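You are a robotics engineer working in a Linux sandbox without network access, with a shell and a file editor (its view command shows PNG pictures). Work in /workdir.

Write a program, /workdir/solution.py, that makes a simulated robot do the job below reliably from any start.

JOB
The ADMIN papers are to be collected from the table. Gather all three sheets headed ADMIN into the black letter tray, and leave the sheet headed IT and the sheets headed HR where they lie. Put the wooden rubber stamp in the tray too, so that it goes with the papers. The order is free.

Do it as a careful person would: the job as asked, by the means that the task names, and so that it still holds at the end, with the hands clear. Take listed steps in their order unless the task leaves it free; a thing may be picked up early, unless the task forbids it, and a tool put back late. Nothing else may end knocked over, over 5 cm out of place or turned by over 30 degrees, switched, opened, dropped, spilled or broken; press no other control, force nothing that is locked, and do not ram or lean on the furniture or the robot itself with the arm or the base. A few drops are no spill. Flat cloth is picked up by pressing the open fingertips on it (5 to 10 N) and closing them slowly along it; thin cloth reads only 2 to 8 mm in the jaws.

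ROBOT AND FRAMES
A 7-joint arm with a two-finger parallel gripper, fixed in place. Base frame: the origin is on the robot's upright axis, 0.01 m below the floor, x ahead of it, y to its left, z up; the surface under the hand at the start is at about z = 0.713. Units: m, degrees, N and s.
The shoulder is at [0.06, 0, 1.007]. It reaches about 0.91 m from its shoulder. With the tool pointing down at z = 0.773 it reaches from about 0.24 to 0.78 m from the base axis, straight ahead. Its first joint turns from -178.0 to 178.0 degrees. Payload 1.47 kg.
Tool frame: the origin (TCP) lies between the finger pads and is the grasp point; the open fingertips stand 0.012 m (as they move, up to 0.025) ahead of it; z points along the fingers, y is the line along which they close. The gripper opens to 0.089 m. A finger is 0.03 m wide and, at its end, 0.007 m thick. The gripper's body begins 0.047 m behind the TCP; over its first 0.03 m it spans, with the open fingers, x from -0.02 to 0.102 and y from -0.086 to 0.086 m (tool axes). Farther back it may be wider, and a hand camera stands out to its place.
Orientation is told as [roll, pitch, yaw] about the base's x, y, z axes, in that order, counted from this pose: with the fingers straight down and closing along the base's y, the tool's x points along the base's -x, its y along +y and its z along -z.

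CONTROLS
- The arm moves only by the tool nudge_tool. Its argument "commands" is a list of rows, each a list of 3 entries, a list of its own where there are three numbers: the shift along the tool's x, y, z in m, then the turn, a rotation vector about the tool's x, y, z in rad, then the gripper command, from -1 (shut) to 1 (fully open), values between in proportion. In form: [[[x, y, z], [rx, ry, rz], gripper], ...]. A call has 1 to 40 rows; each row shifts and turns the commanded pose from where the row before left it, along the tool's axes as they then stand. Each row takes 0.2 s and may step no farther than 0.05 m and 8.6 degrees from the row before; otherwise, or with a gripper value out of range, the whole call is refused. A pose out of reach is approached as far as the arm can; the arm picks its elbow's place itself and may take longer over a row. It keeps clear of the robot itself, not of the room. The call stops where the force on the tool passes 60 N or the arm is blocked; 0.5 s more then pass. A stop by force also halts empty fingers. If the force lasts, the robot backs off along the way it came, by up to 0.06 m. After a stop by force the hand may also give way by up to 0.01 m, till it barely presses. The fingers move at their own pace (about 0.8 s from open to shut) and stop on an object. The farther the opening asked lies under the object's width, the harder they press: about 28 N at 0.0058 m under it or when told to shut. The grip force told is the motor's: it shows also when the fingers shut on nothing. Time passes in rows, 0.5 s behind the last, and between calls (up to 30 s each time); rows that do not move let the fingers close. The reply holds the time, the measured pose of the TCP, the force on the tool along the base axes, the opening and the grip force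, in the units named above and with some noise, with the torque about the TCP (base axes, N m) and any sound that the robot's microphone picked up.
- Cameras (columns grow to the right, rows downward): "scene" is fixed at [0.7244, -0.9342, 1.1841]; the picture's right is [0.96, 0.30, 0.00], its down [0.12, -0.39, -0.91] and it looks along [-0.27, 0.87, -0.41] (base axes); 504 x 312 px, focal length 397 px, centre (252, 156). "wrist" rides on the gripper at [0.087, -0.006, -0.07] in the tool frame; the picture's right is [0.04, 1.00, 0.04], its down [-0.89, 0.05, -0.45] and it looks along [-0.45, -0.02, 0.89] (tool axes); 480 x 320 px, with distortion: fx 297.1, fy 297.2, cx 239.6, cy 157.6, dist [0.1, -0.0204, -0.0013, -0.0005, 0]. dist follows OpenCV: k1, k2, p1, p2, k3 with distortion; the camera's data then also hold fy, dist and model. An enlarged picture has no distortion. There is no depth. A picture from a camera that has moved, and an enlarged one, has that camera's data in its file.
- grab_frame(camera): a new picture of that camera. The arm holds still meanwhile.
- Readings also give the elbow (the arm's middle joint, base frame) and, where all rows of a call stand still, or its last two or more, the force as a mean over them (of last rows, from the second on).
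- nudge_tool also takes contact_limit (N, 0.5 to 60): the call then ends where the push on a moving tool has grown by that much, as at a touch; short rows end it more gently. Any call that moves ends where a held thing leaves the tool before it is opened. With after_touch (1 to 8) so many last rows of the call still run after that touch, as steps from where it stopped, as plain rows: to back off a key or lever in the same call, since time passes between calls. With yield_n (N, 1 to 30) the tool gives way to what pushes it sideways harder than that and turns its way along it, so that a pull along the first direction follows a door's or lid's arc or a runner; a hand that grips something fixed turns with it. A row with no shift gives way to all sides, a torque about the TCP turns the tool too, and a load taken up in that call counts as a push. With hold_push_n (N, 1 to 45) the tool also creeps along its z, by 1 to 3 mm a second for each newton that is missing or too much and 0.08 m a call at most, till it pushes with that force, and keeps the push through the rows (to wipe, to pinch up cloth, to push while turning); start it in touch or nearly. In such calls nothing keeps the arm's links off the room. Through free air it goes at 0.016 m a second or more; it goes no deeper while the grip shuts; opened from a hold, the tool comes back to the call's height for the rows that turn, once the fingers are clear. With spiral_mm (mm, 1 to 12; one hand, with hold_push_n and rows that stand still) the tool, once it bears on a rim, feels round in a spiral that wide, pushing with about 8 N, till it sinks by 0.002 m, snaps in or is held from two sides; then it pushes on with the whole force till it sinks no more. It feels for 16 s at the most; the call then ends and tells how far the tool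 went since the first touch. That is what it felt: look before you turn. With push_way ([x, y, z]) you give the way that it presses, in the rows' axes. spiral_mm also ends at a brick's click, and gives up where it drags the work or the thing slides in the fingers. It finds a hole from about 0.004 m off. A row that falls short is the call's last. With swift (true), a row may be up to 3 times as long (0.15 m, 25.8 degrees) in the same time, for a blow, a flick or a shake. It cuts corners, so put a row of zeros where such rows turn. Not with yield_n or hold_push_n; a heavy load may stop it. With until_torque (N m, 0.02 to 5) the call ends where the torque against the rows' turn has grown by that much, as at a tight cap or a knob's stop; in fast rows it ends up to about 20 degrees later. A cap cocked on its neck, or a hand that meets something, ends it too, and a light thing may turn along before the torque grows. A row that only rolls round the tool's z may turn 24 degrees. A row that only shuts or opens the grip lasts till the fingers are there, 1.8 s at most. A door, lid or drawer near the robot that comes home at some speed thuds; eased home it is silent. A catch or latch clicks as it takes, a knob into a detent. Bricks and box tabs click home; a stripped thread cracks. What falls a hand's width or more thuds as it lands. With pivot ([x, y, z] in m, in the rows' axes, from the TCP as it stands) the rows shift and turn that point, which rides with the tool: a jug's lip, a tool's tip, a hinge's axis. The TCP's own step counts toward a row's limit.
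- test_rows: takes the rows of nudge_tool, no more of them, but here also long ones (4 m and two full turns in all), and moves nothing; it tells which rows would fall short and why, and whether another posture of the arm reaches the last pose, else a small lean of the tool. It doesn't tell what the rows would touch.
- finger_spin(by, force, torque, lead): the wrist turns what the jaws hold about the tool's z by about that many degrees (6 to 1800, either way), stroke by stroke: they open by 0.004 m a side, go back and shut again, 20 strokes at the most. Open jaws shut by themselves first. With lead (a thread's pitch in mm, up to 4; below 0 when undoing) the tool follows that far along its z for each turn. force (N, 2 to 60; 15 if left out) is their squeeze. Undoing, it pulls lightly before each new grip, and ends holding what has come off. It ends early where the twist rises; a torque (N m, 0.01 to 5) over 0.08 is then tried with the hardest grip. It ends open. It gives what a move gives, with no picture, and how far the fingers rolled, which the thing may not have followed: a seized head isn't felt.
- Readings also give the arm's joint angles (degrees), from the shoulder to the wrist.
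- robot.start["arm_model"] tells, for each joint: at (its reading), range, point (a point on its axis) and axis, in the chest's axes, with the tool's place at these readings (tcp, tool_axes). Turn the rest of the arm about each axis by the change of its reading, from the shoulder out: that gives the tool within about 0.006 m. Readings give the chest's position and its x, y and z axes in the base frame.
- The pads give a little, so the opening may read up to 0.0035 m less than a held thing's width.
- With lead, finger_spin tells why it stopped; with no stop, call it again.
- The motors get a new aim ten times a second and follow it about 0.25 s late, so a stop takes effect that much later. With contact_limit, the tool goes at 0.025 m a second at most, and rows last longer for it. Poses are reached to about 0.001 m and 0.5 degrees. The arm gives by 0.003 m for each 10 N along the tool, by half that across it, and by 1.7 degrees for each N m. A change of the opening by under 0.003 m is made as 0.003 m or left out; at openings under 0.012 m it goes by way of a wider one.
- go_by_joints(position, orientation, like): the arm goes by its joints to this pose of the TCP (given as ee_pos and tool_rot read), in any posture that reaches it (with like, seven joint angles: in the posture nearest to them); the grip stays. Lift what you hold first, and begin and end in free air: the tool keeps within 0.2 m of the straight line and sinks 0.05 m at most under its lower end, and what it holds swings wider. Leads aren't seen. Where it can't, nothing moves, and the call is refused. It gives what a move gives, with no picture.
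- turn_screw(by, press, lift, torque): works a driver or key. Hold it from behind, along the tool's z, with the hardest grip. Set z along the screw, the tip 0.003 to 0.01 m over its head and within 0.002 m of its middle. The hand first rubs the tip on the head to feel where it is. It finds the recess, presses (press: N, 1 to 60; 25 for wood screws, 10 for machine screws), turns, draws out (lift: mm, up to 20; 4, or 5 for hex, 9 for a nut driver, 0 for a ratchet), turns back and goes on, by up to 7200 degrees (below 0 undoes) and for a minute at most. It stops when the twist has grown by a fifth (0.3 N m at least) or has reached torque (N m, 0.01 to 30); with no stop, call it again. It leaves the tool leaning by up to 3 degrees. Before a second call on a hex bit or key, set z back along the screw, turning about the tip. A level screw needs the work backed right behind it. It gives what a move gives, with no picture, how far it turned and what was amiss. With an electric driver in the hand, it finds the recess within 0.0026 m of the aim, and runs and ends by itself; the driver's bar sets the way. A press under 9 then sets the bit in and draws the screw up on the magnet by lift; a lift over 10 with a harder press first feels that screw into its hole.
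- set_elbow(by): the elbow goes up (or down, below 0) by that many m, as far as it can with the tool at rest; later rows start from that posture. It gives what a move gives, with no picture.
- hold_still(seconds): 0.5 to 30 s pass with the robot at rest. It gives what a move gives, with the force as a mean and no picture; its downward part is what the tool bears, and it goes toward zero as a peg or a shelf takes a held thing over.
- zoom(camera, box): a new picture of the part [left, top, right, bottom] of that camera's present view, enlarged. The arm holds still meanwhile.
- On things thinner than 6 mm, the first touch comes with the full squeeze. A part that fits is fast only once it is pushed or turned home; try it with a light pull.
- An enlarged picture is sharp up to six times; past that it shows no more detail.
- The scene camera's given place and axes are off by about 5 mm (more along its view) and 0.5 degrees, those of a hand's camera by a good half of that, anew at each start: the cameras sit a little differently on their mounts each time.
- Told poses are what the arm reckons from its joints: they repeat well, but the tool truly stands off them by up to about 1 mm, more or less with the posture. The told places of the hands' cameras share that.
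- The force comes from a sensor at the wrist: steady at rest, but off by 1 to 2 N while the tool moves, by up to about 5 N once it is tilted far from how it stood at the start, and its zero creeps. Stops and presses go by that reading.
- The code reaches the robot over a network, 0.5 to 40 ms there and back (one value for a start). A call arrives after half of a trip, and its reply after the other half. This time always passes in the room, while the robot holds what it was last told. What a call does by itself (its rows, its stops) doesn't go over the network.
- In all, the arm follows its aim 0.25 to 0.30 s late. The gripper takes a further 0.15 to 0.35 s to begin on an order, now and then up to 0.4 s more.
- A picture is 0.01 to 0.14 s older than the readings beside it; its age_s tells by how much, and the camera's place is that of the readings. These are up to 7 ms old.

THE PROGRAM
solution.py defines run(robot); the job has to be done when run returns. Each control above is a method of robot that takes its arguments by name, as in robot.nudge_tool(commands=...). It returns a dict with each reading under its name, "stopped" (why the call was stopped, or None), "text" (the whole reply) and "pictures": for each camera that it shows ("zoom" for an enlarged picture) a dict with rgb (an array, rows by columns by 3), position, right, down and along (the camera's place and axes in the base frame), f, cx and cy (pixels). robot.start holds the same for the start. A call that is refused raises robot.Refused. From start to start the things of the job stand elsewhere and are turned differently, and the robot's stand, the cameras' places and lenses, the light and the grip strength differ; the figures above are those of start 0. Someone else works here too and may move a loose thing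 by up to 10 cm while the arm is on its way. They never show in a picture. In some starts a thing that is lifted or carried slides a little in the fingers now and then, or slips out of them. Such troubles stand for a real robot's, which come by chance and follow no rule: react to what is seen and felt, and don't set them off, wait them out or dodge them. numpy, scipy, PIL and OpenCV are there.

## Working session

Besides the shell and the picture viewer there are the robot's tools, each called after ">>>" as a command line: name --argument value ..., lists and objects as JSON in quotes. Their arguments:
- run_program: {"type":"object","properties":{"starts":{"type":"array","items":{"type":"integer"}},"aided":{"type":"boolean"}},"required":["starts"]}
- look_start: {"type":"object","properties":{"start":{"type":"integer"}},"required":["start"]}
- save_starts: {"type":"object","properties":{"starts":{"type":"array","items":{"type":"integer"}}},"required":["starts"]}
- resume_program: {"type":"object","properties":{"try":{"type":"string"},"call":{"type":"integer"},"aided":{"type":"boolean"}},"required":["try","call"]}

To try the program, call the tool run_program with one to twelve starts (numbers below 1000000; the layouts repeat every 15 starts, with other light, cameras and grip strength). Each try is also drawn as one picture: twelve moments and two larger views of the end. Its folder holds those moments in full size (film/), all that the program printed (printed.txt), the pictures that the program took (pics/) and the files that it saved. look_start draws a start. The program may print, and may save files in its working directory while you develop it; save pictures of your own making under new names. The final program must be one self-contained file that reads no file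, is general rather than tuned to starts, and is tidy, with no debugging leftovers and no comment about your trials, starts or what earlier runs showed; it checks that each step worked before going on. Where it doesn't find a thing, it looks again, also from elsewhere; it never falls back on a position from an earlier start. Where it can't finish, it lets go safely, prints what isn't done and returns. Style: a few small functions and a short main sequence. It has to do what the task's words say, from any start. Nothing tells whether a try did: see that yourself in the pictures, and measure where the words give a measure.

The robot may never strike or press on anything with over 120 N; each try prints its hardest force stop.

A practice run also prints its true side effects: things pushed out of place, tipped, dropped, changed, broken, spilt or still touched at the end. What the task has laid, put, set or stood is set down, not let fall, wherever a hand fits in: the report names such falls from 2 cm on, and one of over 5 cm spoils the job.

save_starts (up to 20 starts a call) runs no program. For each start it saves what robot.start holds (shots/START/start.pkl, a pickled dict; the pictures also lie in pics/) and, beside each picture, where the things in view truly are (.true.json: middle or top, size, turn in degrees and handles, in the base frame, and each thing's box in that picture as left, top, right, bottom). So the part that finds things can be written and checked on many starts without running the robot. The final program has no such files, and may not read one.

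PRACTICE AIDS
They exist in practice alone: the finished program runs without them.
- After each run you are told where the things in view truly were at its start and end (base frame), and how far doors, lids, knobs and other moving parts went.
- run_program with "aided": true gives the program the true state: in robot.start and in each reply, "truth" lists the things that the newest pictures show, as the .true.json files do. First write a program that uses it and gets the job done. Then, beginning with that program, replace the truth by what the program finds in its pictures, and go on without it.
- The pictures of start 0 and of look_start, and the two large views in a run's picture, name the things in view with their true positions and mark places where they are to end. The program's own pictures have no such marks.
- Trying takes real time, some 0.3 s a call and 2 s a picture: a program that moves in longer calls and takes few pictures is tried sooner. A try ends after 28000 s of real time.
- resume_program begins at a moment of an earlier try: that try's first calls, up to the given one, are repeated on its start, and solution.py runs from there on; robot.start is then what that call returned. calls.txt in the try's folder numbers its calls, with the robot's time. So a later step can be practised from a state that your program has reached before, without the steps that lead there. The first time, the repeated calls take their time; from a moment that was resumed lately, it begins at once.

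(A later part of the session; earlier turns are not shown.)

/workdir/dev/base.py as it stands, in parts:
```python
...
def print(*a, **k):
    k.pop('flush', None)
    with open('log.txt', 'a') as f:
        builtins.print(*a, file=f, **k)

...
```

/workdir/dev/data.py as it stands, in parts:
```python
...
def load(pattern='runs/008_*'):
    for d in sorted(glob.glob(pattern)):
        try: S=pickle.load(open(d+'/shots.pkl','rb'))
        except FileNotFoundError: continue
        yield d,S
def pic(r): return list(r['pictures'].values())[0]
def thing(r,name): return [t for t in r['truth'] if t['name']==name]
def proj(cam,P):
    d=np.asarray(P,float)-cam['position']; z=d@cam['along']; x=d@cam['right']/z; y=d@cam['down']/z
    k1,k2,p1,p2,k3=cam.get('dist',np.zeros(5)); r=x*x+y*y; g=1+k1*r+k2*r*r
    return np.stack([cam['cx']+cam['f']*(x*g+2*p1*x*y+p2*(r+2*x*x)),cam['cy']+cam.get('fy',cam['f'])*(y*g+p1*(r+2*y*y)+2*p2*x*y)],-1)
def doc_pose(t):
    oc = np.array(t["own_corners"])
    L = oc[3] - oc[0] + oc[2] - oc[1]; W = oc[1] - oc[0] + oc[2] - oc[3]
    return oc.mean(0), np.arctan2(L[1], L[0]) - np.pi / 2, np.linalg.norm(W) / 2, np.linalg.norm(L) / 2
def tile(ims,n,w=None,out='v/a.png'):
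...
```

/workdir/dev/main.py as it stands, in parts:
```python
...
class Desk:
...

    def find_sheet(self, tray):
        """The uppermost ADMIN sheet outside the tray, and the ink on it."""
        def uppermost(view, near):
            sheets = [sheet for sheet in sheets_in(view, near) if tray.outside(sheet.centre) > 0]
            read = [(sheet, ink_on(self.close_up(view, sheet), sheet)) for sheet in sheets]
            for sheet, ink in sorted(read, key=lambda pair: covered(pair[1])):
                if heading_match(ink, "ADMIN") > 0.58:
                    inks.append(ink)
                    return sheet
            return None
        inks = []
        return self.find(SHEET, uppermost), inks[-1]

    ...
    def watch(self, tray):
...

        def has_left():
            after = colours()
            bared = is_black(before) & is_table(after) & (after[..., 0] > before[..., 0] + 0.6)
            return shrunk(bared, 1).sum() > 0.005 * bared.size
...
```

>>> run_program --starts '[105,155,149,125,136,107,109,112]' --aided true

```text
start 105: the program ran to its end; ended at 222 s after 131 calls; force stops 0; side effects: none; picture: runs/012_start105/film.png
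truly, at the start (base frame, m): document middle [0.459, 0.059, 0.713], its own corners [[0.419, -0.106, 0.713], [0.602, -0.033, 0.713], [0.498, 0.225, 0.715], [0.316, 0.152, 0.714]], 100% lying open; tray top [0.516, -0.28, 0.716], turned 90.0 degrees; document middle [0.544, 0.078, 0.714], its own corners [[0.505, -0.087, 0.714], [0.687, -0.013, 0.713], [0.582, 0.244, 0.714], [0.4, 0.17, 0.714]], 100% lying open; document middle [0.627, 0.098, 0.713], its own corners [[0.577, -0.065, 0.713], [0.763, -0.004, 0.718], [0.677, 0.26, 0.715], [0.49, 0.199, 0.713]], 100% lying open; rubber stamp middle [0.317, -0.114, 0.749], turned 107.0 degrees; letter tray middle [0.516, -0.28, 0.744], turned 90.0 degrees; pen pot middle [0.319, -0.632, 0.759], turned -115.0 degrees
truly, at the end (base frame, m): document middle [0.544, -0.278, 0.72], its own corners [[0.412, -0.178, 0.717], [0.411, -0.375, 0.72], [0.676, -0.377, 0.724], [0.676, -0.181, 0.718]], 100% lying open; tray top [0.516, -0.28, 0.716], turned 90.0 degrees; document middle [0.544, -0.28, 0.719], its own corners [[0.411, -0.181, 0.717], [0.411, -0.378, 0.717], [0.677, -0.378, 0.718], [0.675, -0.182, 0.717]], 100% lying open; document middle [0.538, -0.28, 0.724], its own corners [[0.409, -0.181, 0.717], [0.41, -0.377, 0.724], [0.671, -0.375, 0.724], [0.663, -0.179, 0.719]], 97% lying open; rubber stamp middle [0.455, -0.281, 0.754], turned 93.0 degrees; letter tray middle [0.516, -0.28, 0.744], turned 90.0 degrees; punch lever middle [0.582, -0.576, 0.774], turned to -0.0 degrees (shut 0.0, open 30.0)
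truly, parts that move: punch lever turns from 0 (shut) to 30 (open) degrees: -0 at the start, -0 to -0 on the way, -0 at the end; black clip jaw turns from 0 (shut) to 30 (open) degrees: -0 at the start, -0 to -0 on the way, -0 at the end

start 155: the program ran to its end; ended at 358 s after 233 calls; force stops 0; side effects: none; picture: runs/012_start155/film.png
truly, at the start (base frame, m): document middle [0.476, 0.012, 0.71], its own corners [[0.439, -0.154, 0.71], [0.621, -0.079, 0.71], [0.514, 0.179, 0.712], [0.332, 0.104, 0.711]], 100% lying open; tray top [0.608, -0.42, 0.714], turned 85.0 degrees; document middle [0.561, 0.033, 0.711], its own corners [[0.524, -0.134, 0.711], [0.706, -0.058, 0.71], [0.598, 0.2, 0.711], [0.416, 0.123, 0.711]], 100% lying open; document middle [0.645, 0.053, 0.71], its own corners [[0.596, -0.111, 0.71], [0.783, -0.047, 0.715], [0.693, 0.217, 0.713], [0.506, 0.154, 0.71]], 100% lying open; rubber stamp middle [0.388, -0.236, 0.746], turned 115.0 degrees
truly, at the end (base frame, m): document middle [0.571, -0.414, 0.727], its own corners [[0.449, -0.308, 0.737], [0.44, -0.505, 0.749], [0.706, -0.513, 0.737], [0.704, -0.317, 0.726]], 96% lying open; tray top [0.608, -0.42, 0.714], turned 85.0 degrees; document middle [0.562, -0.413, 0.723], its own corners [[0.461, -0.283, 0.722], [0.432, -0.471, 0.772], [0.674, -0.537, 0.741], [0.71, -0.344, 0.721]], 96% lying open; document middle [0.599, -0.419, 0.734], its own corners [[0.492, -0.301, 0.717], [0.46, -0.494, 0.731], [0.716, -0.53, 0.742], [0.734, -0.336, 0.723]], 93% lying open; rubber stamp middle [0.523, -0.413, 0.756], turned 109.0 degrees
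truly, parts that move: punch lever turns from 0 (shut) to 30 (open) degrees: -0 at the start, -0 to -0 on the way, -0 at the end; one key slides from 0 (shut) to 2 (open) mm: -0 at the start, -0 to -0 on the way, -0 at the end; silver clip jaw turns from 0 (shut) to 30 (open) degrees: -0 at the start, -0 to -0 on the way, -0 at the end; four key slides from 0 (shut) to 2 (open) mm: -0 at the start, -0 to -0 on the way, -0 at the end; equals key slides from 0 (shut) to 2 (open) mm: -0 at the start, -0 to -0 on the way, -0 at the end; seven key slides from 0 (shut) to 2 (open) mm: -0 at the start, -0 to -0 on the way, -0 at the end; five key slides from 0 (shut) to 2 (open) mm: -0 at the start, -0 to -0 on the way, -0 at the end; three key slides from 0 (shut) to 2 (open) mm: -0 at the start, -0 to -0 on the way, -0 at the end
Setback: no stamp is to be seen.
Setback: no stamp is to be seen.
Setback: no stamp is to be seen.
Setback: no stamp is to be seen.
Setback: no stamp is to be seen.
Setback: no stamp is to be seen.
Not done: the rubber stamp.

start 149: the program ran to its end; ended at 224 s after 131 calls; force stops 0; side effects: none; picture: runs/012_start149/film.png
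truly, at the start (base frame, m): document middle [0.463, 0.051, 0.722], its own corners [[0.435, -0.122, 0.722], [0.617, -0.033, 0.722], [0.49, 0.224, 0.724], [0.308, 0.134, 0.722]], 100% lying open; tray top [0.638, -0.325, 0.725], turned 172.0 degrees; document middle [0.548, 0.077, 0.723], its own corners [[0.522, -0.096, 0.723], [0.703, -0.005, 0.722], [0.575, 0.251, 0.722], [0.394, 0.16, 0.722]], 100% lying open; document middle [0.632, 0.104, 0.722], its own corners [[0.594, -0.067, 0.722], [0.78, 0.011, 0.727], [0.67, 0.275, 0.724], [0.484, 0.197, 0.722]], 100% lying open; rubber stamp middle [0.315, -0.341, 0.759], turned 49.0 degrees; letter tray middle [0.638, -0.325, 0.751], turned 172.0 degrees
truly, at the end (base frame, m): document middle [0.634, -0.335, 0.728], its own corners [[0.514, -0.457, 0.726], [0.715, -0.485, 0.729], [0.753, -0.212, 0.731], [0.552, -0.187, 0.727]], 100% lying open; tray top [0.638, -0.325, 0.725], turned 172.0 degrees; document middle [0.638, -0.336, 0.726], its own corners [[0.519, -0.459, 0.725], [0.72, -0.485, 0.725], [0.756, -0.213, 0.725], [0.556, -0.186, 0.725]], 100% lying open; document middle [0.638, -0.333, 0.73], its own corners [[0.521, -0.455, 0.726], [0.721, -0.48, 0.732], [0.755, -0.21, 0.731], [0.554, -0.187, 0.727]], 100% lying open; rubber stamp middle [0.647, -0.267, 0.763], turned 79.0 degrees; letter tray middle [0.638, -0.325, 0.751], turned 172.0 degrees; marker middle [0.898, -0.188, 0.728], turned 12.0 degrees; marker cap middle [0.907, -0.233, 0.728], turned 12.0 degrees
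truly, parts that move: punch lever turns from 0 (shut) to 30 (open) degrees: -0 at the start, -0 to -0 on the way, -0 at the end; black clip jaw turns from 0 (shut) to 30 (open) degrees: -0 at the start, -0 to -0 on the way, -0 at the end; clear key slides from 0 (shut) to 2 (open) mm: -0 at the start, -0 to -0 on the way, -0 at the end; one key slides from 0 (shut) to 2 (open) mm: -0 at the start, -0 to -0 on the way, -0 at the end; punch pins slides from 0 (shut) to 8 (open) mm: -0 at the start, -0 to -0 on the way, -0 at the end; four key slides from 0 (shut) to 2 (open) mm: -0 at the start, -0 to -0 on the way, -0 at the end; zero key slides from 0 (shut) to 2 (open) mm: -0 at the start, -0 to -0 on the way, -0 at the end; seven key slides from 0 (shut) to 2 (open) mm: -0 at the start, -0 to -0 on the way, -0 at the end

start 125: the program ran to its end; ended at 272 s after 165 calls; force stops 0; side effects: none; picture: runs/012_start125/film.png
truly, at the start (base frame, m): document middle [0.476, 0.012, 0.71], its own corners [[0.439, -0.154, 0.71], [0.621, -0.079, 0.71], [0.514, 0.179, 0.712], [0.332, 0.104, 0.711]], 100% lying open; tray top [0.608, -0.42, 0.714], turned 85.0 degrees; document middle [0.561, 0.033, 0.711], its own corners [[0.524, -0.134, 0.711], [0.706, -0.058, 0.71], [0.598, 0.2, 0.711], [0.416, 0.123, 0.711]], 100% lying open; document middle [0.645, 0.053, 0.71], its own corners [[0.596, -0.111, 0.71], [0.783, -0.047, 0.715], [0.693, 0.217, 0.713], [0.506, 0.154, 0.71]], 100% lying open; rubber stamp middle [0.388, -0.236, 0.746], turned 115.0 degrees
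truly, at the end (base frame, m): document middle [0.607, -0.418, 0.717], its own corners [[0.491, -0.299, 0.715], [0.461, -0.494, 0.717], [0.722, -0.536, 0.722], [0.754, -0.342, 0.716]], 100% lying open; tray top [0.608, -0.42, 0.714], turned 85.0 degrees; document middle [0.606, -0.42, 0.72], its own corners [[0.485, -0.307, 0.718], [0.467, -0.503, 0.721], [0.724, -0.535, 0.722], [0.751, -0.34, 0.716]], 98% lying open; rubber stamp middle [0.545, -0.413, 0.751], turned 111.0 degrees; letter tray middle [0.608, -0.42, 0.742], turned 85.0 degrees; punch lever middle [0.571, -0.661, 0.771], turned to -0.0 degrees (shut 0.0, open 30.0); hole punch middle [0.565, -0.654, 0.732], turned -142.0 degrees
truly, parts that move: punch lever turns from 0 (shut) to 30 (open) degrees: -0 at the start, -0 to -0 on the way, -0 at the end; clear key slides from 0 (shut) to 2 (open) mm: -0 at the start, -0 to -0 on the way, -0 at the end; one key slides from 0 (shut) to 2 (open) mm: -0 at the start, -0 to -0 on the way, -0 at the end; silver clip jaw turns from 0 (shut) to 30 (open) degrees: -0 at the start, -0 to -0 on the way, -0 at the end; four key slides from 0 (shut) to 2 (open) mm: -0 at the start, -0 to -0 on the way, -0 at the end; seven key slides from 0 (shut) to 2 (open) mm: -0 at the start, -0 to -0 on the way, -0 at the end; black clip jaw turns from 0 (shut) to 30 (open) degrees: -0 at the start, -0 to -0 on the way, -0 at the end

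start 136: the program ran to its end; ended at 229 s after 132 calls; force stops 0; side effects: none; picture: runs/012_start136/film.png
truly, at the start (base frame, m): document middle [0.447, -0.022, 0.772], its own corners [[0.401, -0.203, 0.772], [0.602, -0.125, 0.772], [0.492, 0.159, 0.775], [0.291, 0.081, 0.773]], 100% lying open; tray top [0.56, -0.484, 0.776], turned -173.0 degrees; document middle [0.54, -0.002, 0.773], its own corners [[0.495, -0.183, 0.773], [0.696, -0.105, 0.772], [0.585, 0.179, 0.773], [0.384, 0.101, 0.773]], 100% lying open; document middle [0.631, 0.018, 0.772], its own corners [[0.574, -0.16, 0.772], [0.78, -0.094, 0.778], [0.688, 0.196, 0.775], [0.483, 0.131, 0.772]], 100% lying open; rubber stamp middle [0.352, -0.31, 0.812], turned 94.0 degrees
truly, at the end (base frame, m): document middle [0.551, -0.458, 0.78], its own corners [[0.459, -0.619, 0.785], [0.673, -0.597, 0.781], [0.642, -0.298, 0.787], [0.429, -0.319, 0.778]], 100% lying open; tray top [0.56, -0.484, 0.776], turned -173.0 degrees; document middle [0.552, -0.458, 0.777], its own corners [[0.462, -0.62, 0.778], [0.677, -0.596, 0.776], [0.641, -0.294, 0.776], [0.427, -0.32, 0.776]], 100% lying open; document middle [0.552, -0.456, 0.803], its own corners [[0.445, -0.594, 0.846], [0.659, -0.589, 0.865], [0.653, -0.302, 0.788], [0.439, -0.318, 0.802]], 97% lying open; rubber stamp middle [0.554, -0.439, 0.821], turned 97.0 degrees; letter tray middle [0.56, -0.484, 0.807], turned -173.0 degrees
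truly, parts that move: punch lever turns from 0 (shut) to 30 (open) degrees: -0 at the start, -0 to -0 on the way, -0 at the end; black clip jaw turns from 0 (shut) to 30 (open) degrees: -0 at the start, -0 to -0 on the way, -0 at the end; silver clip jaw turns from 0 (shut) to 30 (open) degrees: -0 at the start, -0 to -0 on the way, -0 at the end

start 107: the program ran to its end; ended at 266 s after 155 calls; force stops 0; side effects: none; picture: runs/012_start107/film.png
truly, at the start (base frame, m): document middle [0.489, 0.005, 0.796], its own corners [[0.436, -0.18, 0.796], [0.645, -0.107, 0.796], [0.543, 0.189, 0.798], [0.334, 0.117, 0.797]], 100% lying open; tray top [0.607, -0.41, 0.8], turned -94.0 degrees; document middle [0.586, 0.022, 0.797], its own corners [[0.533, -0.163, 0.797], [0.742, -0.09, 0.796], [0.639, 0.206, 0.797], [0.43, 0.133, 0.797]], 100% lying open; document middle [0.681, 0.039, 0.796], its own corners [[0.615, -0.141, 0.796], [0.829, -0.083, 0.802], [0.746, 0.219, 0.799], [0.533, 0.161, 0.796]], 100% lying open; rubber stamp middle [0.311, -0.528, 0.837], turned -175.0 degrees
truly, at the end (base frame, m): document middle [0.609, -0.409, 0.804], its own corners [[0.472, -0.28, 0.815], [0.444, -0.499, 0.807], [0.747, -0.538, 0.815], [0.775, -0.319, 0.801]], 100% lying open; tray top [0.607, -0.41, 0.8], turned -94.0 degrees; document middle [0.609, -0.407, 0.803], its own corners [[0.471, -0.28, 0.815], [0.445, -0.499, 0.8], [0.748, -0.536, 0.809], [0.774, -0.316, 0.8]], 100% lying open; document middle [0.638, -0.407, 0.814], its own corners [[0.524, -0.284, 0.821], [0.494, -0.5, 0.806], [0.763, -0.527, 0.818], [0.778, -0.307, 0.802]], 89% lying open; rubber stamp middle [0.564, -0.408, 0.844], turned -151.0 degrees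; letter tray middle [0.607, -0.41, 0.828], turned -94.0 degrees
truly, parts that move: punch lever turns from 0 (shut) to 30 (open) degrees: -0 at the start, -0 to -0 on the way, -0 at the end; clear key slides from 0 (shut) to 2 (open) mm: -0 at the start, -0 to -0 on the way, -0 at the end; silver clip jaw turns from 0 (shut) to 30 (open) degrees: -0 at the start, -0 to -0 on the way, -0 at the end; black clip jaw turns from 0 (shut) to 30 (open) degrees: -0 at the start, -0 to -0 on the way, -0 at the end; one key slides from 0 (shut) to 2 (open) mm: -0 at the start, -0 to -0 on the way, -0 at the end; four key slides from 0 (shut) to 2 (open) mm: -0 at the start, -0 to -0 on the way, -0 at the end
Setback: the tray has moved.

start 109: the program ran to its end; ended at 221 s after 131 calls; force stops 0; side effects: none; picture: runs/012_start109/film.png
truly, at the start (base frame, m): document middle [0.479, 0.008, 0.779], its own corners [[0.45, -0.181, 0.778], [0.647, -0.082, 0.779], [0.507, 0.196, 0.781], [0.31, 0.098, 0.779]], 100% lying open; tray top [0.721, -0.322, 0.782], turned -85.0 degrees; document middle [0.572, 0.037, 0.779], its own corners [[0.544, -0.152, 0.78], [0.741, -0.052, 0.779], [0.6, 0.226, 0.779], [0.403, 0.126, 0.779]], 100% lying open; document middle [0.663, 0.067, 0.779], its own corners [[0.623, -0.12, 0.778], [0.825, -0.033, 0.784], [0.704, 0.253, 0.781], [0.501, 0.167, 0.779]], 100% lying open; rubber stamp middle [0.471, -0.414, 0.819], turned 141.0 degrees
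truly, at the end (base frame, m): document middle [0.696, -0.325, 0.788], its own corners [[0.531, -0.235, 0.793], [0.56, -0.454, 0.793], [0.863, -0.412, 0.796], [0.83, -0.195, 0.783]], 100% lying open; tray top [0.721, -0.322, 0.782], turned -85.0 degrees; document middle [0.695, -0.324, 0.787], its own corners [[0.527, -0.24, 0.793], [0.565, -0.458, 0.787], [0.865, -0.405, 0.791], [0.825, -0.189, 0.783]], 100% lying open; document middle [0.713, -0.321, 0.792], its own corners [[0.546, -0.242, 0.791], [0.592, -0.457, 0.791], [0.88, -0.4, 0.795], [0.836, -0.184, 0.783]], 100% lying open; rubber stamp middle [0.655, -0.327, 0.829], turned 160.0 degrees; lid middle [0.325, -0.403, 1.005], turned -2.0 degrees; letter tray middle [0.721, -0.322, 0.812], turned -85.0 degrees; water bottle middle [0.325, -0.403, 0.893], turned -2.0 degrees
truly, parts that move: black clip jaw turns from 0 (shut) to 30 (open) degrees: -0 at the start, -0 to -0 on the way, -0 at the end; silver clip jaw turns from 0 (shut) to 30 (open) degrees: -0 at the start, -0 to -0 on the way, -0 at the end; ink pad lid turns from 0 (shut) to 180 (open) degrees: -0 at the start, -0 to -0 on the way, -0 at the end

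start 112: the program ran to its end; ended at 234 s after 132 calls; force stops 0; side effects: none; picture: runs/012_start112/film.png
truly, at the start (base frame, m): document middle [0.492, 0.099, 0.772], its own corners [[0.461, -0.086, 0.772], [0.656, 0.009, 0.772], [0.522, 0.284, 0.774], [0.328, 0.19, 0.772]], 100% lying open; tray top [0.741, -0.372, 0.775], turned 104.0 degrees; document middle [0.583, 0.127, 0.773], its own corners [[0.554, -0.058, 0.773], [0.748, 0.037, 0.772], [0.613, 0.312, 0.772], [0.419, 0.216, 0.772]], 100% lying open; document middle [0.673, 0.154, 0.772], its own corners [[0.631, -0.028, 0.772], [0.831, 0.054, 0.777], [0.716, 0.337, 0.774], [0.515, 0.256, 0.772]], 100% lying open; rubber stamp middle [0.4, -0.2, 0.812], turned 149.0 degrees; pen pot middle [0.345, -0.456, 0.819], turned -134.0 degrees
truly, at the end (base frame, m): document middle [0.726, -0.378, 0.78], its own corners [[0.554, -0.312, 0.779], [0.612, -0.52, 0.782], [0.897, -0.444, 0.787], [0.84, -0.236, 0.778]], 100% lying open; tray top [0.741, -0.372, 0.775], turned 104.0 degrees; document middle [0.726, -0.379, 0.778], its own corners [[0.554, -0.313, 0.779], [0.612, -0.521, 0.776], [0.897, -0.445, 0.781], [0.841, -0.236, 0.776]], 100% lying open; document middle [0.725, -0.373, 0.785], its own corners [[0.559, -0.303, 0.78], [0.608, -0.513, 0.79], [0.896, -0.437, 0.791], [0.832, -0.231, 0.786]], 99% lying open; rubber stamp middle [0.682, -0.387, 0.819], turned 147.0 degrees; letter tray middle [0.741, -0.372, 0.804], turned 104.0 degrees; punch lever middle [0.655, -0.639, 0.839], turned to -0.0 degrees (shut 0.0, open 30.0); clear key middle [0.758, -0.559, 0.787], slid to -0.0 (shut 0.0, open 0.002); punch pins middle [0.621, -0.644, 0.814], slid to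 -0.0 (shut 0.0, open 0.008); one key middle [0.785, -0.56, 0.787], slid to -0.0 (shut 0.0, open 0.002); zero key middle [0.758, -0.587, 0.787], slid to -0.0 (shut 0.0, open 0.002); pen pot middle [0.345, -0.456, 0.819], turned -134.0 degrees; four key middle [0.812, -0.56, 0.787], slid to -0.0 (shut 0.0, open 0.002); two key middle [0.785, -0.588, 0.787], slid to -0.0 (shut 0.0, open 0.002); equals key middle [0.758, -0.615, 0.787], slid to -0.0 (shut 0.0, open 0.002); hole punch middle [0.645, -0.64, 0.796], turned -81.0 degrees
truly, parts that move: clear key slides from 0 (shut) to 2 (open) mm: -0 at the start, -0 to -0 on the way, -0 at the end; one key slides from 0 (shut) to 2 (open) mm: -0 at the start, -0 to -0 on the way, -0 at the end; four key slides from 0 (shut) to 2 (open) mm: -0 at the start, -0 to -0 on the way, -0 at the end; zero key slides from 0 (shut) to 2 (open) mm: -0 at the start, -0 to -0 on the way, -0 at the end; punch lever turns from 0 (shut) to 30 (open) degrees: -0 at the start, -0 to -0 on the way, -0 at the end; seven key slides from 0 (shut) to 2 (open) mm: -0 at the start, -0 to -0 on the way, -0 at the end; two key slides from 0 (shut) to 2 (open) mm: -0 at the start, -0 to -0 on the way, -0 at the end; five key slides from 0 (shut) to 2 (open) mm: -0 at the start, -0 to -0 on the way, -0 at the end
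```

```bash
cd /workdir && cat > dev/ends.py <<'E'
import sys; sys.path.insert(0,'dev')
from data import *
ims=[]
for d,S in load(sys.argv[1]):
    tt=thing(S[0][1],'tray')[0]
    L=[r for t,r in S if 'wrist' in r['pictures'] and 'find/look' in t and 'find_sheet' not in t and np.linalg.norm(proj(pic(r),tt['top'])-[240,140])<40 and r['pose']['opening']>0.08 and np.linalg.norm(pic(r)['position']-np.array(tt['top']))>0.5]
    L=L[-3:] if len(sys.argv)<3 else L
    ims+=[np.uint8(np.clip(pic(r)['rgb'][10:270,110:370]*1.4,0,255)) for r in L]
    cv2.putText(ims[-1],d.split('start')[1],(2,16),0,0.6,(255,0,0),2)
tile(ims,6)
E
python dev/ends.py 'runs/012_*'; cut -c1-210 runs/012_start136/log.txt | grep -v "swing\|grab_frame" | head -64
```

```text
[    1] #1 measure/rise/move n=4 t=1.4 p=[0.4398, -0.147, 1.1876] r=[-0.2, -0.1, -0.1] F=[0.0, 0.1, 0.2] o=0.0889 J=[-46, -10, 21, 90, 4, 99, 156]  
[    5]         TRUE doc [ 0.4465 -0.022   0.773 ] top 0.775 yaw 21.2 w 0.216 l 0.305 open 1.0
[    5]         TRUE tray [0.56, -0.484, 0.776] yaw -173.0 tilt None [0.258, 0.355]
[    5]         TRUE doc [ 0.54   -0.002   0.7728] top 0.775 yaw 21.3 w 0.216 l 0.305 open 1.0
[    5]         TRUE doc [0.6312 0.0183 0.7743] top 0.778 yaw 17.5 w 0.216 l 0.305 open 1.0
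[    5]         TRUE rubber stamp [0.352, -0.31, 0.812] yaw 94.0 tilt 0 [0.064, 0.032, 0.08]
[   16]      table_height -> 0.7731
[   16]      spots -> [([0.5406, 0.0007, 0.7731]), ([0.6751, 0.5554, 0.7731]), ([0.66  , 0.586 , 0.7731]), ([0.9034, 0.0334, 0.7731])]
[   29]      calibrate -> (([ 0.0014, -0.0027,  0.0036, -0.0055,  0.0032, -0.0025]), (0.7735394018916335))
[   31] #18 let_go/jaws n=1 t=29.3 p=[0.4883, 0.0244, 1.2347] r=[0.0, 26.4, -179.8] F=[0.0, -0.1, 0.18] o=0.0889 J=[2, -25, 1, 106, -1, 72, 4]  
[   32]      spots -> [([ 0.5714, -0.5002,  0.7735])]
[   38]      tray_in -> R([ 0.5595 -0.4852  0.8423] 6.8 0.270)
[   40]      spots -> [([ 0.5396, -0.0026,  0.7735]), ([0.6733, 0.5479, 0.7735]), ([0.66  , 0.574 , 0.7735]), ([0.9014, 0.0331, 0.7735])]
[   45]      sheets_in -> [R([ 0.447  -0.0231  0.7735] 21.0 0.217), R([0.632  0.0177 0.7735] 17.4 0.218), R([ 0.54   -0.0028  0.7735] 21.4 0.217)]
[   47] #24 file_sheet/find_sheet/find/uppermost/close_up zoom {'camera': 'wrist', 'box': [118, 96, 373, 266]} shot 12
[   47] #25 file_sheet/find_sheet/find/uppermost/close_up zoom {'camera': 'wrist', 'box': [102, 0, 357, 169]} shot 13
[   48] #26 file_sheet/find_sheet/find/uppermost/close_up zoom {'camera': 'wrist', 'box': [107, 45, 368, 219]} shot 14
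[   48]      covered -> 0.005505234
[   48]      covered -> 0.013277549
[   48]      covered -> 0.0
[   48]      heading_match -> 0.74487245
[   52] #28 file_sheet/pinch_sheet/hover/move n=10 t=45.6 p=[0.5401, -0.0021, 0.8142] r=[0.0, 0.0, -158.5] F=[0.0, -0.1, 0.1] o=0.0601 J=[0, 15, 0, 126, 0, 39, -22]  
[   52]      print_shift -> 0.0014142135623730952
[   61] #30 file_sheet/pinch_sheet/feel_down n=14 t=47.9 p=[0.5405, -0.0025, 0.7938] r=[0.0, 0.0, -158.5] F=[-0.1, -0.3, 1.1] o=0.0601 J=[0, 18, 0, 126, 0, 36, -22] STOP stopped in row 9: the force on the tool 
[   66] #31 file_sheet/pinch_sheet/jaws n=3 t=49.1 p=[0.5409, -0.0027, 0.7936] r=[0.0, 0.2, -158.5] F=[-0.91, 0.18, 4.15] o=0.0605 J=[0, 18, 0, 126, 0, 36, -22]  
[   84] #32 file_sheet/pinch_sheet/jaws n=12 t=52.6 p=[0.5418, -0.0022, 0.797] r=[0.1, 0.2, -158.5] F=[-0.17, 0.04, 6.89] o=0.0015 J=[0, 17, 0, 126, 0, 37, -22]  
[   94] #33 file_sheet/pinch_sheet/rise/move n=11 t=55.4 p=[0.54, -0.0028, 1.0504] r=[0.0, -0.1, -158.5] F=[0.2, -0.4, 0.2] o=0.0015 J=[0, 0, 0, 103, 0, 77, -22]  
[  106] #34 file_sheet/spread_sheet/move n=19 t=59.9 p=[0.5483, -0.4744, 1.0529] r=[5.1, 4.2, -172.9] F=[-0.2, -0.3, 0.1] o=0.0015 J=[-39, 46, -13, 39, 10, 90, -54]  
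[  106]         TRUE doc [ 0.446  -0.0223  0.7755] top 0.779 yaw 21.0 w 0.215 l 0.305 open 1.0
[  106]         TRUE doc [ 0.5605 -0.486   0.9105] top 1.055 yaw 6.5 w 0.214 l 0.123 open 0.41
[  106]         TRUE doc [0.6312 0.0175 0.7743] top 0.778 yaw 17.3 w 0.215 l 0.305 open 1.0
[  109] #36 file_sheet/spread_sheet/move n=1 t=60.8 p=[0.5483, -0.4744, 1.0527] r=[5.1, 4.2, -172.9] F=[-0.12, -0.18, 0.0] o=0.0015 J=[-39, 46, -13, 39, 10, 90, -54]  
[  112] #37 file_sheet/spread_sheet/move n=4 t=62.2 p=[0.5588, -0.4842, 0.9438] r=[0.8, 0.8, -173.2] F=[0.0, -0.4, 0.5] o=0.0015 J=[-39, 54, -12, 41, 10, 85, -54]  
[  120] #38 file_sheet/spread_sheet/move n=9 t=64.7 p=[0.5601, -0.4849, 0.8092] r=[0.0, 0.0, -173.1] F=[0.2, -0.3, 0.3] o=0.0015 J=[-38, 58, -11, 56, 10, 67, -55]  
[  126] #39 file_sheet/jaws n=6 t=67.7 p=[0.56, -0.4849, 0.8091] r=[0.0, 0.0, -173.1] F=[0.16, -0.11, 0.23] o=0.0704 J=[-38, 58, -11, 56, 10, 67, -55]  
[  128] #40 file_sheet/let_go/rise/move n=11 t=71.2 p=[0.559, -0.4856, 1.083] r=[10.2, 8.0, -172.3] F=[0.1, -0.2, 0.2] o=0.0704 J=[-39, 43, -12, 41, 9, 84, -54]  
[  129] #41 file_sheet/let_go/jaws n=1 t=72.6 p=[0.559, -0.4856, 1.0828] r=[10.2, 8.0, -172.3] F=[0.1, -0.26, 0.18] o=0.0889 J=[-39, 43, -12, 41, 9, 84, -54]  
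[  130] #42 let_go/jaws n=1 t=73.4 p=[0.559, -0.4856, 1.0828] r=[10.2, 8.0, -172.3] F=[0.09, -0.3, 0.2] o=0.0889 J=[-39, 43, -12, 41, 9, 84, -54]  
[  132]         TRUE doc [ 0.5607 -0.4848  0.7765] top 0.799 yaw 5.1 w 0.215 l 0.290 open 1.0
[  135]      tray_in -> R([ 0.5598 -0.4857  0.8419] 6.7 0.268)
[  143]      sheets_in -> [R([ 0.4469 -0.0233  0.7735] 20.8 0.217), R([0.6324 0.0163 0.7735] 17.3 0.217)]
[  145] #48 file_sheet/find_sheet/find/uppermost/close_up zoom {'camera': 'wrist', 'box': [118, 97, 372, 266]} shot 20
[  145] #49 file_sheet/find_sheet/find/uppermost/close_up zoom {'camera': 'wrist', 'box': [102, 0, 356, 169]} shot 21
[  145]      covered -> 0.0
[  145]      covered -> 0.0044775056
[  145]      heading_match -> 0.77055264
[  152]      sheets_in -> [R([ 0.4482 -0.0228  0.7735] 20.9 0.217), R([0.6337 0.017  0.7735] 17.3 0.217)]
[  154] #52 file_sheet/find_sheet/find/uppermost/close_up zoom {'camera': 'wrist', 'box': [80, 27, 395, 237]} shot 23
[  154] #53 file_sheet/find_sheet/find/uppermost/close_up zoom {'camera': 'wrist', 'box': [0, 48, 314, 258]} shot 24
[  154]      covered -> 0.0
[  154]      covered -> 0.002789881
[  154]      heading_match -> 0.75744385
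[  159] #55 file_sheet/pinch_sheet/hover/move n=10 t=95.0 p=[0.4484, -0.0231, 0.8132] r=[0.0, -0.1, -159.0] F=[0.2, -0.4, 0.1] o=0.0601 J=[0, 1, -4, 145, 0, 34, -24]  
[  159]      print_shift -> 0.002
[  164] #57 file_sheet/pinch_sheet/feel_down n=14 t=97.3 p=[0.4486, -0.0231, 0.7935] r=[0.0, 0.0, -159.0] F=[0.3, 0.1, 0.4] o=0.0601 J=[0, 4, -4, 146, 0, 31, -25] STOP stopped in row 9: the force on the tool ch
[  168] #58 file_sheet/pinch_sheet/jaws n=3 t=98.5 p=[0.4496, -0.0234, 0.7934] r=[0.0, 0.2, -159.0] F=[-0.83, -0.14, 5.55] o=0.0605 J=[0, 4, -4, 145, 1, 30, -25]  
[  191] #59 file_sheet/pinch_sheet/jaws n=12 t=105.1 p=[0.4496, -0.0226, 0.7971] r=[0.1, 0.4, -159.1] F=[0.05, 0.3, 6.42] o=0.0015 J=[0, 3, -4, 146, 0, 31, -25]  
[  200] #60 file_sheet/pinch_sheet/rise/move n=11 t=107.9 p=[0.4476, -0.0226, 1.0496] r=[0.1, 0.1, -159.2] F=[0.4, -0.1, -0.3] o=0.0015 J=[0, -18, -3, 122, -1, 76, -23]  
[  213] #61 file_sheet/spread_sheet/move n=19 t=112.2 p=[0.5492, -0.4745, 1.0541] r=[5.4, 4.4, -172.9] F=[0.3, 0.1, 0.2] o=0.0015 J=[-37, 45, -18, 40, 14, 89, -55]  
[  214]         TRUE doc [ 0.5447 -0.4905  0.9948] top 1.103 yaw 0.9 w 0.207 l 0.253 open 0.68
[  216] #63 file_sheet/spread_sheet/move n=1 t=113.1 p=[0.5489, -0.475, 1.0532] r=[5.4, 4.3, -173.0] F=[-0.1, 0.07, -0.13] o=0.0015 J=[-37, 45, -18, 40, 13, 89, -55]  
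[  220] #64 file_sheet/spread_sheet/move n=4 t=114.5 p=[0.5587, -0.4849, 0.9451] r=[0.8, 0.7, -173.0] F=[-0.1, -0.2, 0.7] o=0.0015 J=[-38, 55, -16, 39, 14, 86, -56]  
[  228] #65 file_sheet/spread_sheet/move n=9 t=116.8 p=[0.5595, -0.4863, 0.8106] r=[0.0, -0.1, -173.4] F=[0.2, 0.1, 0.4] o=0.0015 J=[-36, 59, -15, 55, 14, 68, -57]  
[  236] #66 file_sheet/jaws n=6 t=120.0 p=[0.56, -0.4855, 0.8101] r=[0.0, -0.1, -173.3] F=[0.11, 0.1, 0.01] o=0.0695 J=[-36, 59, -15, 55, 14, 68, -57]  
```

View /workdir/v/a.png

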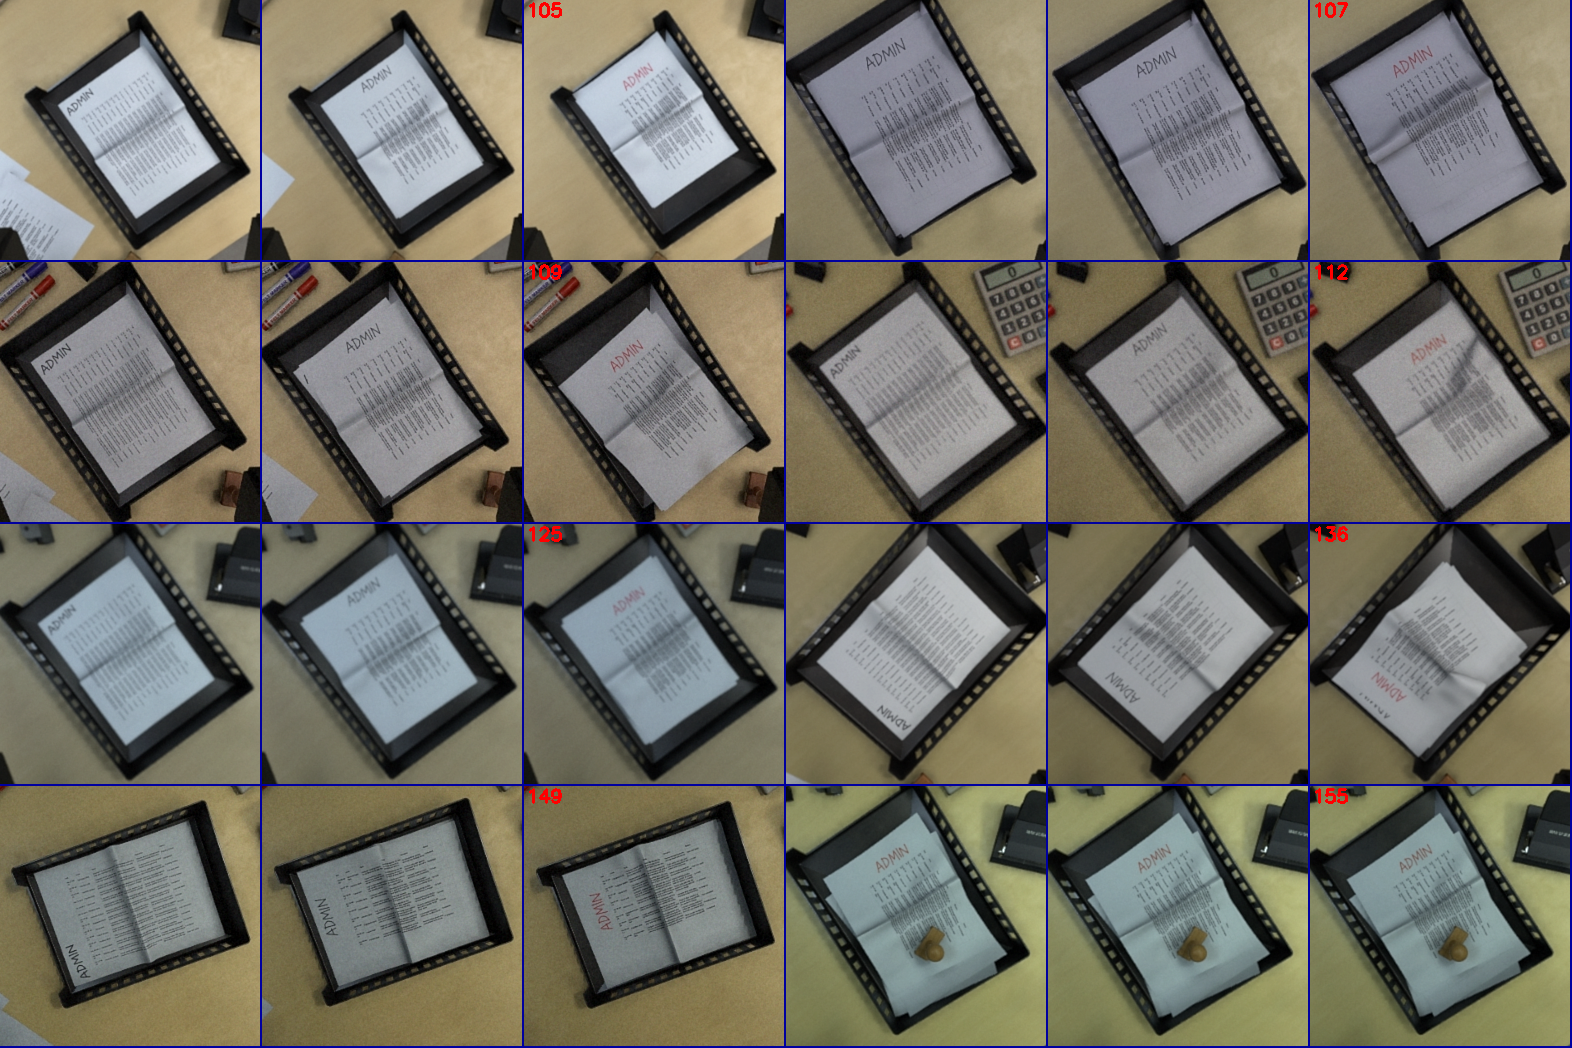

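```bash
cd /workdir && cat > dev/held.py <<'E'
import sys; sys.path.insert(0,'dev')
from data import *
ims=[]
for d,S in load(sys.argv[1]):
    L=[r for t,r in S if 'has_left' in t and 'file_sheet' in t][-3:]
    for r in L:
        P=np.array(r['pose']['ee_pos']); u,v=np.int32(proj(pic(r),P-[0,0,0.11])); im=np.pad(pic(r)['rgb'],((200,200),(200,200),(0,0)))
        im=np.uint8(np.clip(im[v+200-130:v+200+130,u+200-130:u+200+130]*1.4,0,255))
        h=min(thing(r,'document'),key=lambda t:np.linalg.norm(t['centre']-P))
        cv2.putText(im,d.split('start')[1]+' l=%.2f'%doc_pose(h)[3],(2,16),0,0.5,(255,0,0),1); ims.append(im)
        print(d[-3:],r['pose']['opening'],np.round((np.array(h['own_corners'])-P)[:,2]*100).astype(int),end=' | ')
    print()
tile(ims,6)
E
python dev/held.py 'runs/012_*'
```

```text
105 0.0017 [-3 -9 -2 -9] | 105 0.0017 [ -2 -11   0  -8] | 105 0.0017 [ -5 -10  -5 -11] | 
107 0.0015 [-13 -14  -5 -12] | 107 0.0015 [-17 -15  -1 -10] | 107 0.0015 [-11 -12  -7 -14] | 
109 0.0017 [-10 -12  -3 -11] | 109 0.0017 [ -4 -11   8  -5] | 109 0.0017 [-11 -12  -8 -14] | 
112 0.0016 [-11 -11  -1 -11] | 112 0.0016 [ -7 -12   9  -5] | 112 0.0016 [-18 -13  -7 -15] | 
125 0.0015 [ -6 -11  -5 -10] | 125 0.0015 [ -4 -11   2  -7] | 125 0.0015 [ -5 -12  -4 -11] | 
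136 0.0015 [-14 -13 -14 -16] | 136 0.0015 [ -6   5  -8 -14] | 136 0.0015 [-15 -14 -15 -17] | 
149 0.0015 [-11 -14 -12 -14] | 149 0.0015 [ -5 -11  -1  -9] | 149 0.0015 [-14 -15 -11 -13] | 
155 0.0017 [-11 -14   6  -2] | 155 0.0017 [ -7 -11   0  -8] | 155 0.0017 [ -8 -13  -1  -8] | 
```

View /workdir/v/a.png

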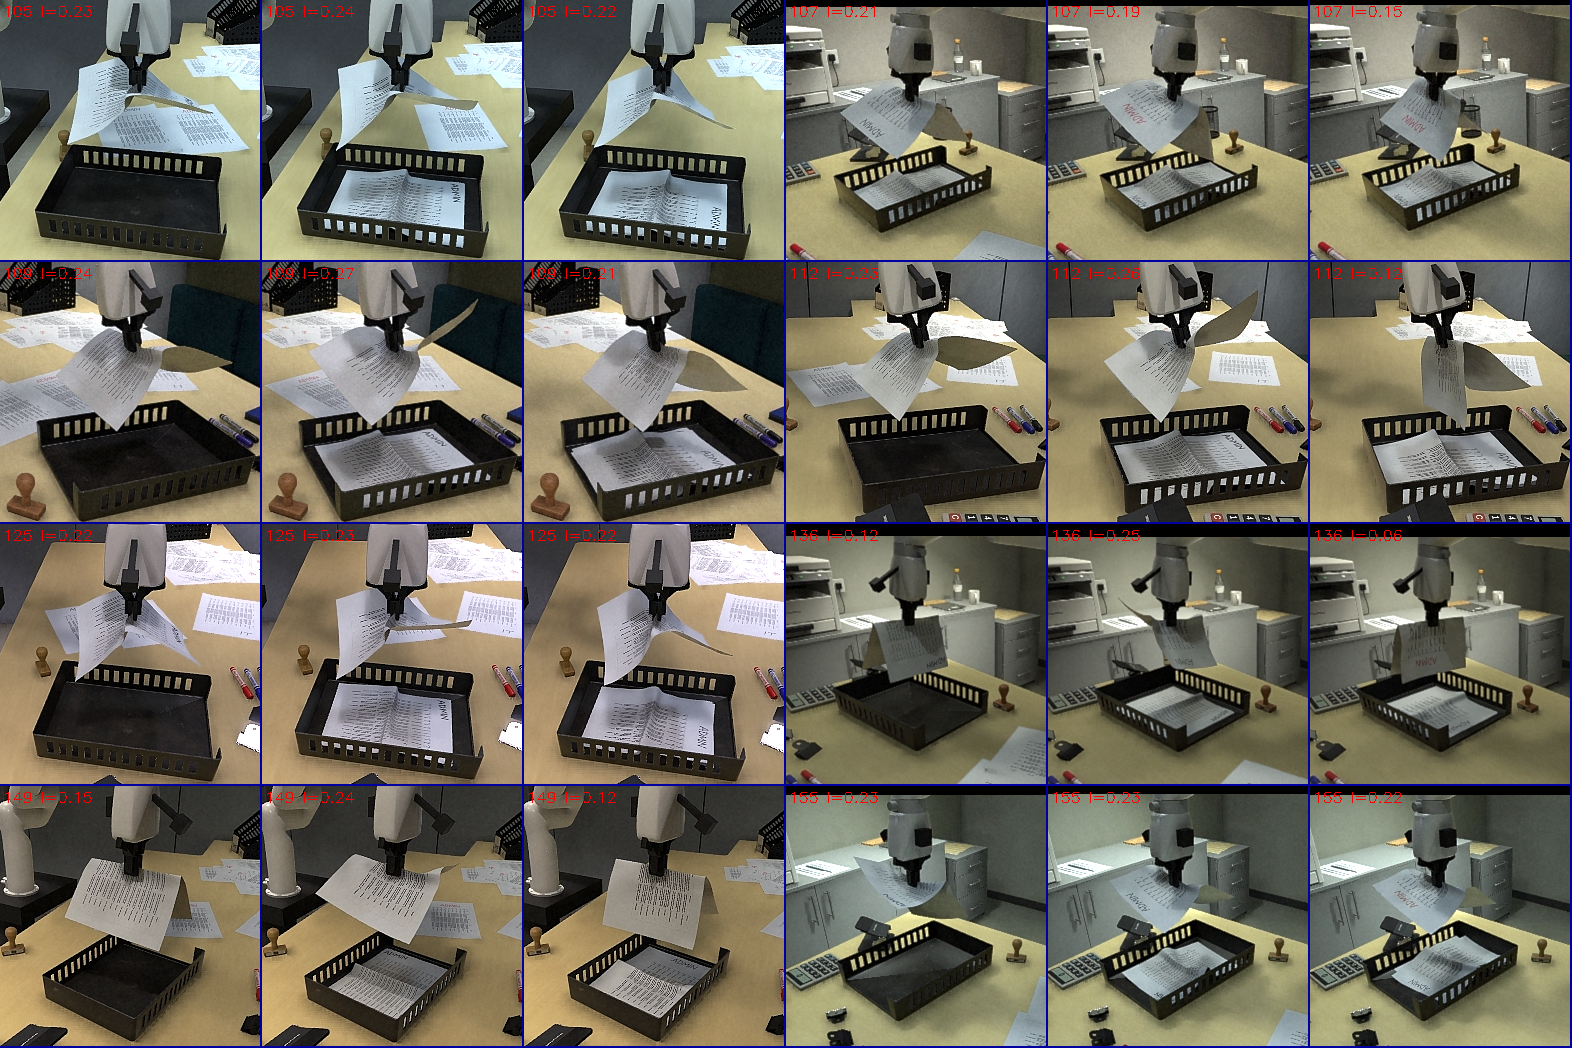

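```bash
cd /workdir && cat > dev/lays.py <<'E'
import sys; sys.path.insert(0,'dev')
from data import *
for d,S in load(sys.argv[1]):
    tt=thing(S[0][1],'tray')[0]; last=None
    print(d,tt['size'],np.round(doc_pose(thing(S[0][1],'document')[0])[2:],3))
    for t,r in S:
        if 'look' not in t: continue
        tt=(thing(r,'tray')+[tt])[0]; y=np.radians(tt['yaw']); R=np.array([[np.cos(y),-np.sin(y)],[np.sin(y),np.cos(y)]])
        o=[]
        for h in thing(r,'document'):
            c,yy,w,l=doc_pose(h); p=(c-tt['top'])[:2]@R
            if (abs(p)<np.array(tt['size'])/2).all():
                oc=(np.array(h['own_corners'])-tt['top']); out=(abs(oc[:,:2]@R)-np.array(tt['size'])/2).max()
                o.append('(%+3.0f %+3.0f %+3.0f° out%+3.0f top%2.0f %3.0f%%)'%(*p*1000,(np.degrees(yy-y)+90)%180-90,out*1000,(h['top_z']-tt['top'][2])*1000,h['lies_open']*100))
        if o and (last is None or len(o)>len(last) or (len(o)==3 and r is S[-1][1])): print('   ',*o); last=o
E
python dev/lays.py 'runs/012_*'; grep -h "SETBACK\|REFUSED\|stamp_in\|clear_yaw" runs/012_start{125,107}/log.txt | cut -c1-150; grep -c REFUSED runs/012*/log.txt; grep -h "heading_match\|print_shift" runs/012*/log.txt | sed 's/.*\]//' | sort | awk '{printf "%s ", substr($3,1,5)}'
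```

```text
runs/012_start105 [0.232, 0.319] [0.197 0.278]
    ( -2  +1  -1° out-14 top24 100%)
    ( +2  +1  -2° out-12 top26  99%) ( -1  -0  -1° out-15 top22 100%)
    ( +2 -28  -1° out +1 top24 100%) ( +0 -28  -0° out +2 top23 100%) ( +2 -22  +1° out -4 top41  97%)
    ( +2 -28  -1° out +1 top24 100%) ( +0 -28  -0° out +2 top22 100%) ( +2 -22  +0° out -4 top41  97%)
runs/012_start107 [0.235, 0.324] [0.221 0.314]
    ( -0  +3  -1° out -4 top28 100%)
    ( -2 -10  -2° out +1 top39  99%) ( -3  -8  +1° out +1 top27 100%)
    ( -1 -10  -1° out -0 top23 100%) ( -2 -10  -1° out -1 top23 100%) ( -8 +24  -1° out +2 top56  94%)
    ( -1  +2  -3° out +3 top20 100%) ( -2  +2  -3° out +3 top19 100%) ( -8 +32  -1° out +2 top54  89%)
runs/012_start109 [0.251, 0.346] [0.22  0.312]
    ( +2  +1  -1° out-11 top26 100%)
    ( +4 -13  -2° out -8 top36 100%) ( +2  -8  +3° out -5 top22 100%)
    ( +3 -34  +4° out+18 top27 100%) ( +1 -34  +6° out+22 top25 100%) ( +0 -20  +7° out +6 top46  97%)
    ( -0 -25  +3° out +9 top26 100%) ( -1 -25  +5° out+13 top23 100%) ( -2  -7  +6° out +2 top36 100%)
runs/012_start112 [0.244, 0.335] [0.216 0.306]
    ( +1  -0  +0° out-12 top27 100%)
    ( +1 +13  +1° out -7 top30 100%) ( -1 +13  +1° out -5 top23 100%)
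    ( -2 +22  -0° out +2 top30 100%) ( -3 +22  -0° out +2 top24 100%) ( -0 +22  -2° out +0 top46  97%)
    ( -2 +16  +1° out -1 top23 100%) ( -3 +16  +1° out -0 top20 100%) ( +5 +16  +1° out -4 top41  99%)
runs/012_start125 [0.241, 0.331] [0.197 0.279]
    ( +1  +2  -2° out-17 top21  99%)
    ( +1  +5  -4° out-12 top26 100%) ( +3  +4  -2° out-14 top23 100%)
    ( +2  +1  -4° out-10 top23 100%) ( +1  +2  -4° out-12 top23 100%) ( +1  +1  -1° out-19 top33  99%)
runs/012_start136 [0.258, 0.355] [0.216 0.305]
    ( -1  +1  -2° out-16 top23 100%)
    ( +2  +2  -3° out-13 top30 100%) ( +1  -1  -2° out-16 top16 100%)
    ( +9 -30  -2° out +2 top28 100%) ( +6 -31  -1° out +1 top17 100%) (+16 -26  -4° out +2 top52  91%)
    ( +6 -27  -1° out +2 top18 100%) ( +5 -27  -0° out +1 top 8 100%) ( +7 -34  -6° out +2 top89  97%)
runs/012_start149 [0.216, 0.297] [0.203 0.286]
    ( -3  -0  -1° out -3 top21 100%)
    ( +1  +1  -1° out -3 top23 100%) ( -2  +0  -1° out -3 top18 100%)
    ( +3 +11  +0° out -1 top23 100%) ( -1 +10  +0° out -0 top17 100%) ( -0  +7  +1° out -4 top30  99%)
    ( +3 +11  +0° out -1 top21 100%) ( -1 +11  +0° out +1 top16 100%) ( -1  +8  +1° out -3 top26 100%)
runs/012_start155 [0.241, 0.331] [0.197 0.279]
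    ( +8  +1  -3° out -7 top42  96%)
    ( +5 +24  +7° out +2 top43  98%) ( +2 +35  -1° out +4 top32  97%)
    ( +3 +43  +0° out +6 top62  96%) ( +5 +49 -11° out +8 top67  92%) ( -1 +15  -7° out -7 top47  97%)
    ( +6 +34  +3° out +3 top42  96%) ( +8 +40 -10° out +5 top58  96%) ( +4  +8  -3° out-12 top62  93%)
[  421]      stamp_in -> R([ 0.3883 -0.2358  0.7699] None 0.030)
[  421]      clear_yaw -> 3.566030193668918
[  455]      stamp_in -> None
[  470]      stamp_in -> R([ 0.5446 -0.4126  0.7699] None 0.030)
[  353] SETBACK the tray has moved
[  474]      stamp_in -> R([ 0.3119 -0.5278  0.8519] None 0.030)
[  474]      clear_yaw -> 3.5869861257282163
[  515]      stamp_in -> None
[  532]      stamp_in -> R([ 0.5666 -0.4067  0.8519] None 0.030)
runs/012_start105/log.txt:0
runs/012_start107/log.txt:0
runs/012_start109/log.txt:0
runs/012_start112/log.txt:1
runs/012_start125/log.txt:0
runs/012_start136/log.txt:1
runs/012_start149/log.txt:0
runs/012_start155/log.txt:0
0.369 0.398 0.451 0.692 0.706 0.712 0.720 0.721 0.722 0.723 0.724 0.726 0.726 0.732 0.733 0.733 0.733 0.744 0.745 0.751 0.751 0.751 0.754 0.754 0.756 0.757 0.758 0.762 0.762 0.762 0.762 0.763 0.764 0.764 0.765 0.767 0.768 0.768 0.770 0.771 0.771 0.773 0.779 0.782 0.783 0.783 0.791 0.0 0.0 0.0 0.0 0.0 0.0 0.001 0.001 0.001 0.001 0.001 0.001 0.001 0.001 0.001 0.001 0.001 0.001 0.001 0.001 0.001 0.001 0.002 0.002 0.003 
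```

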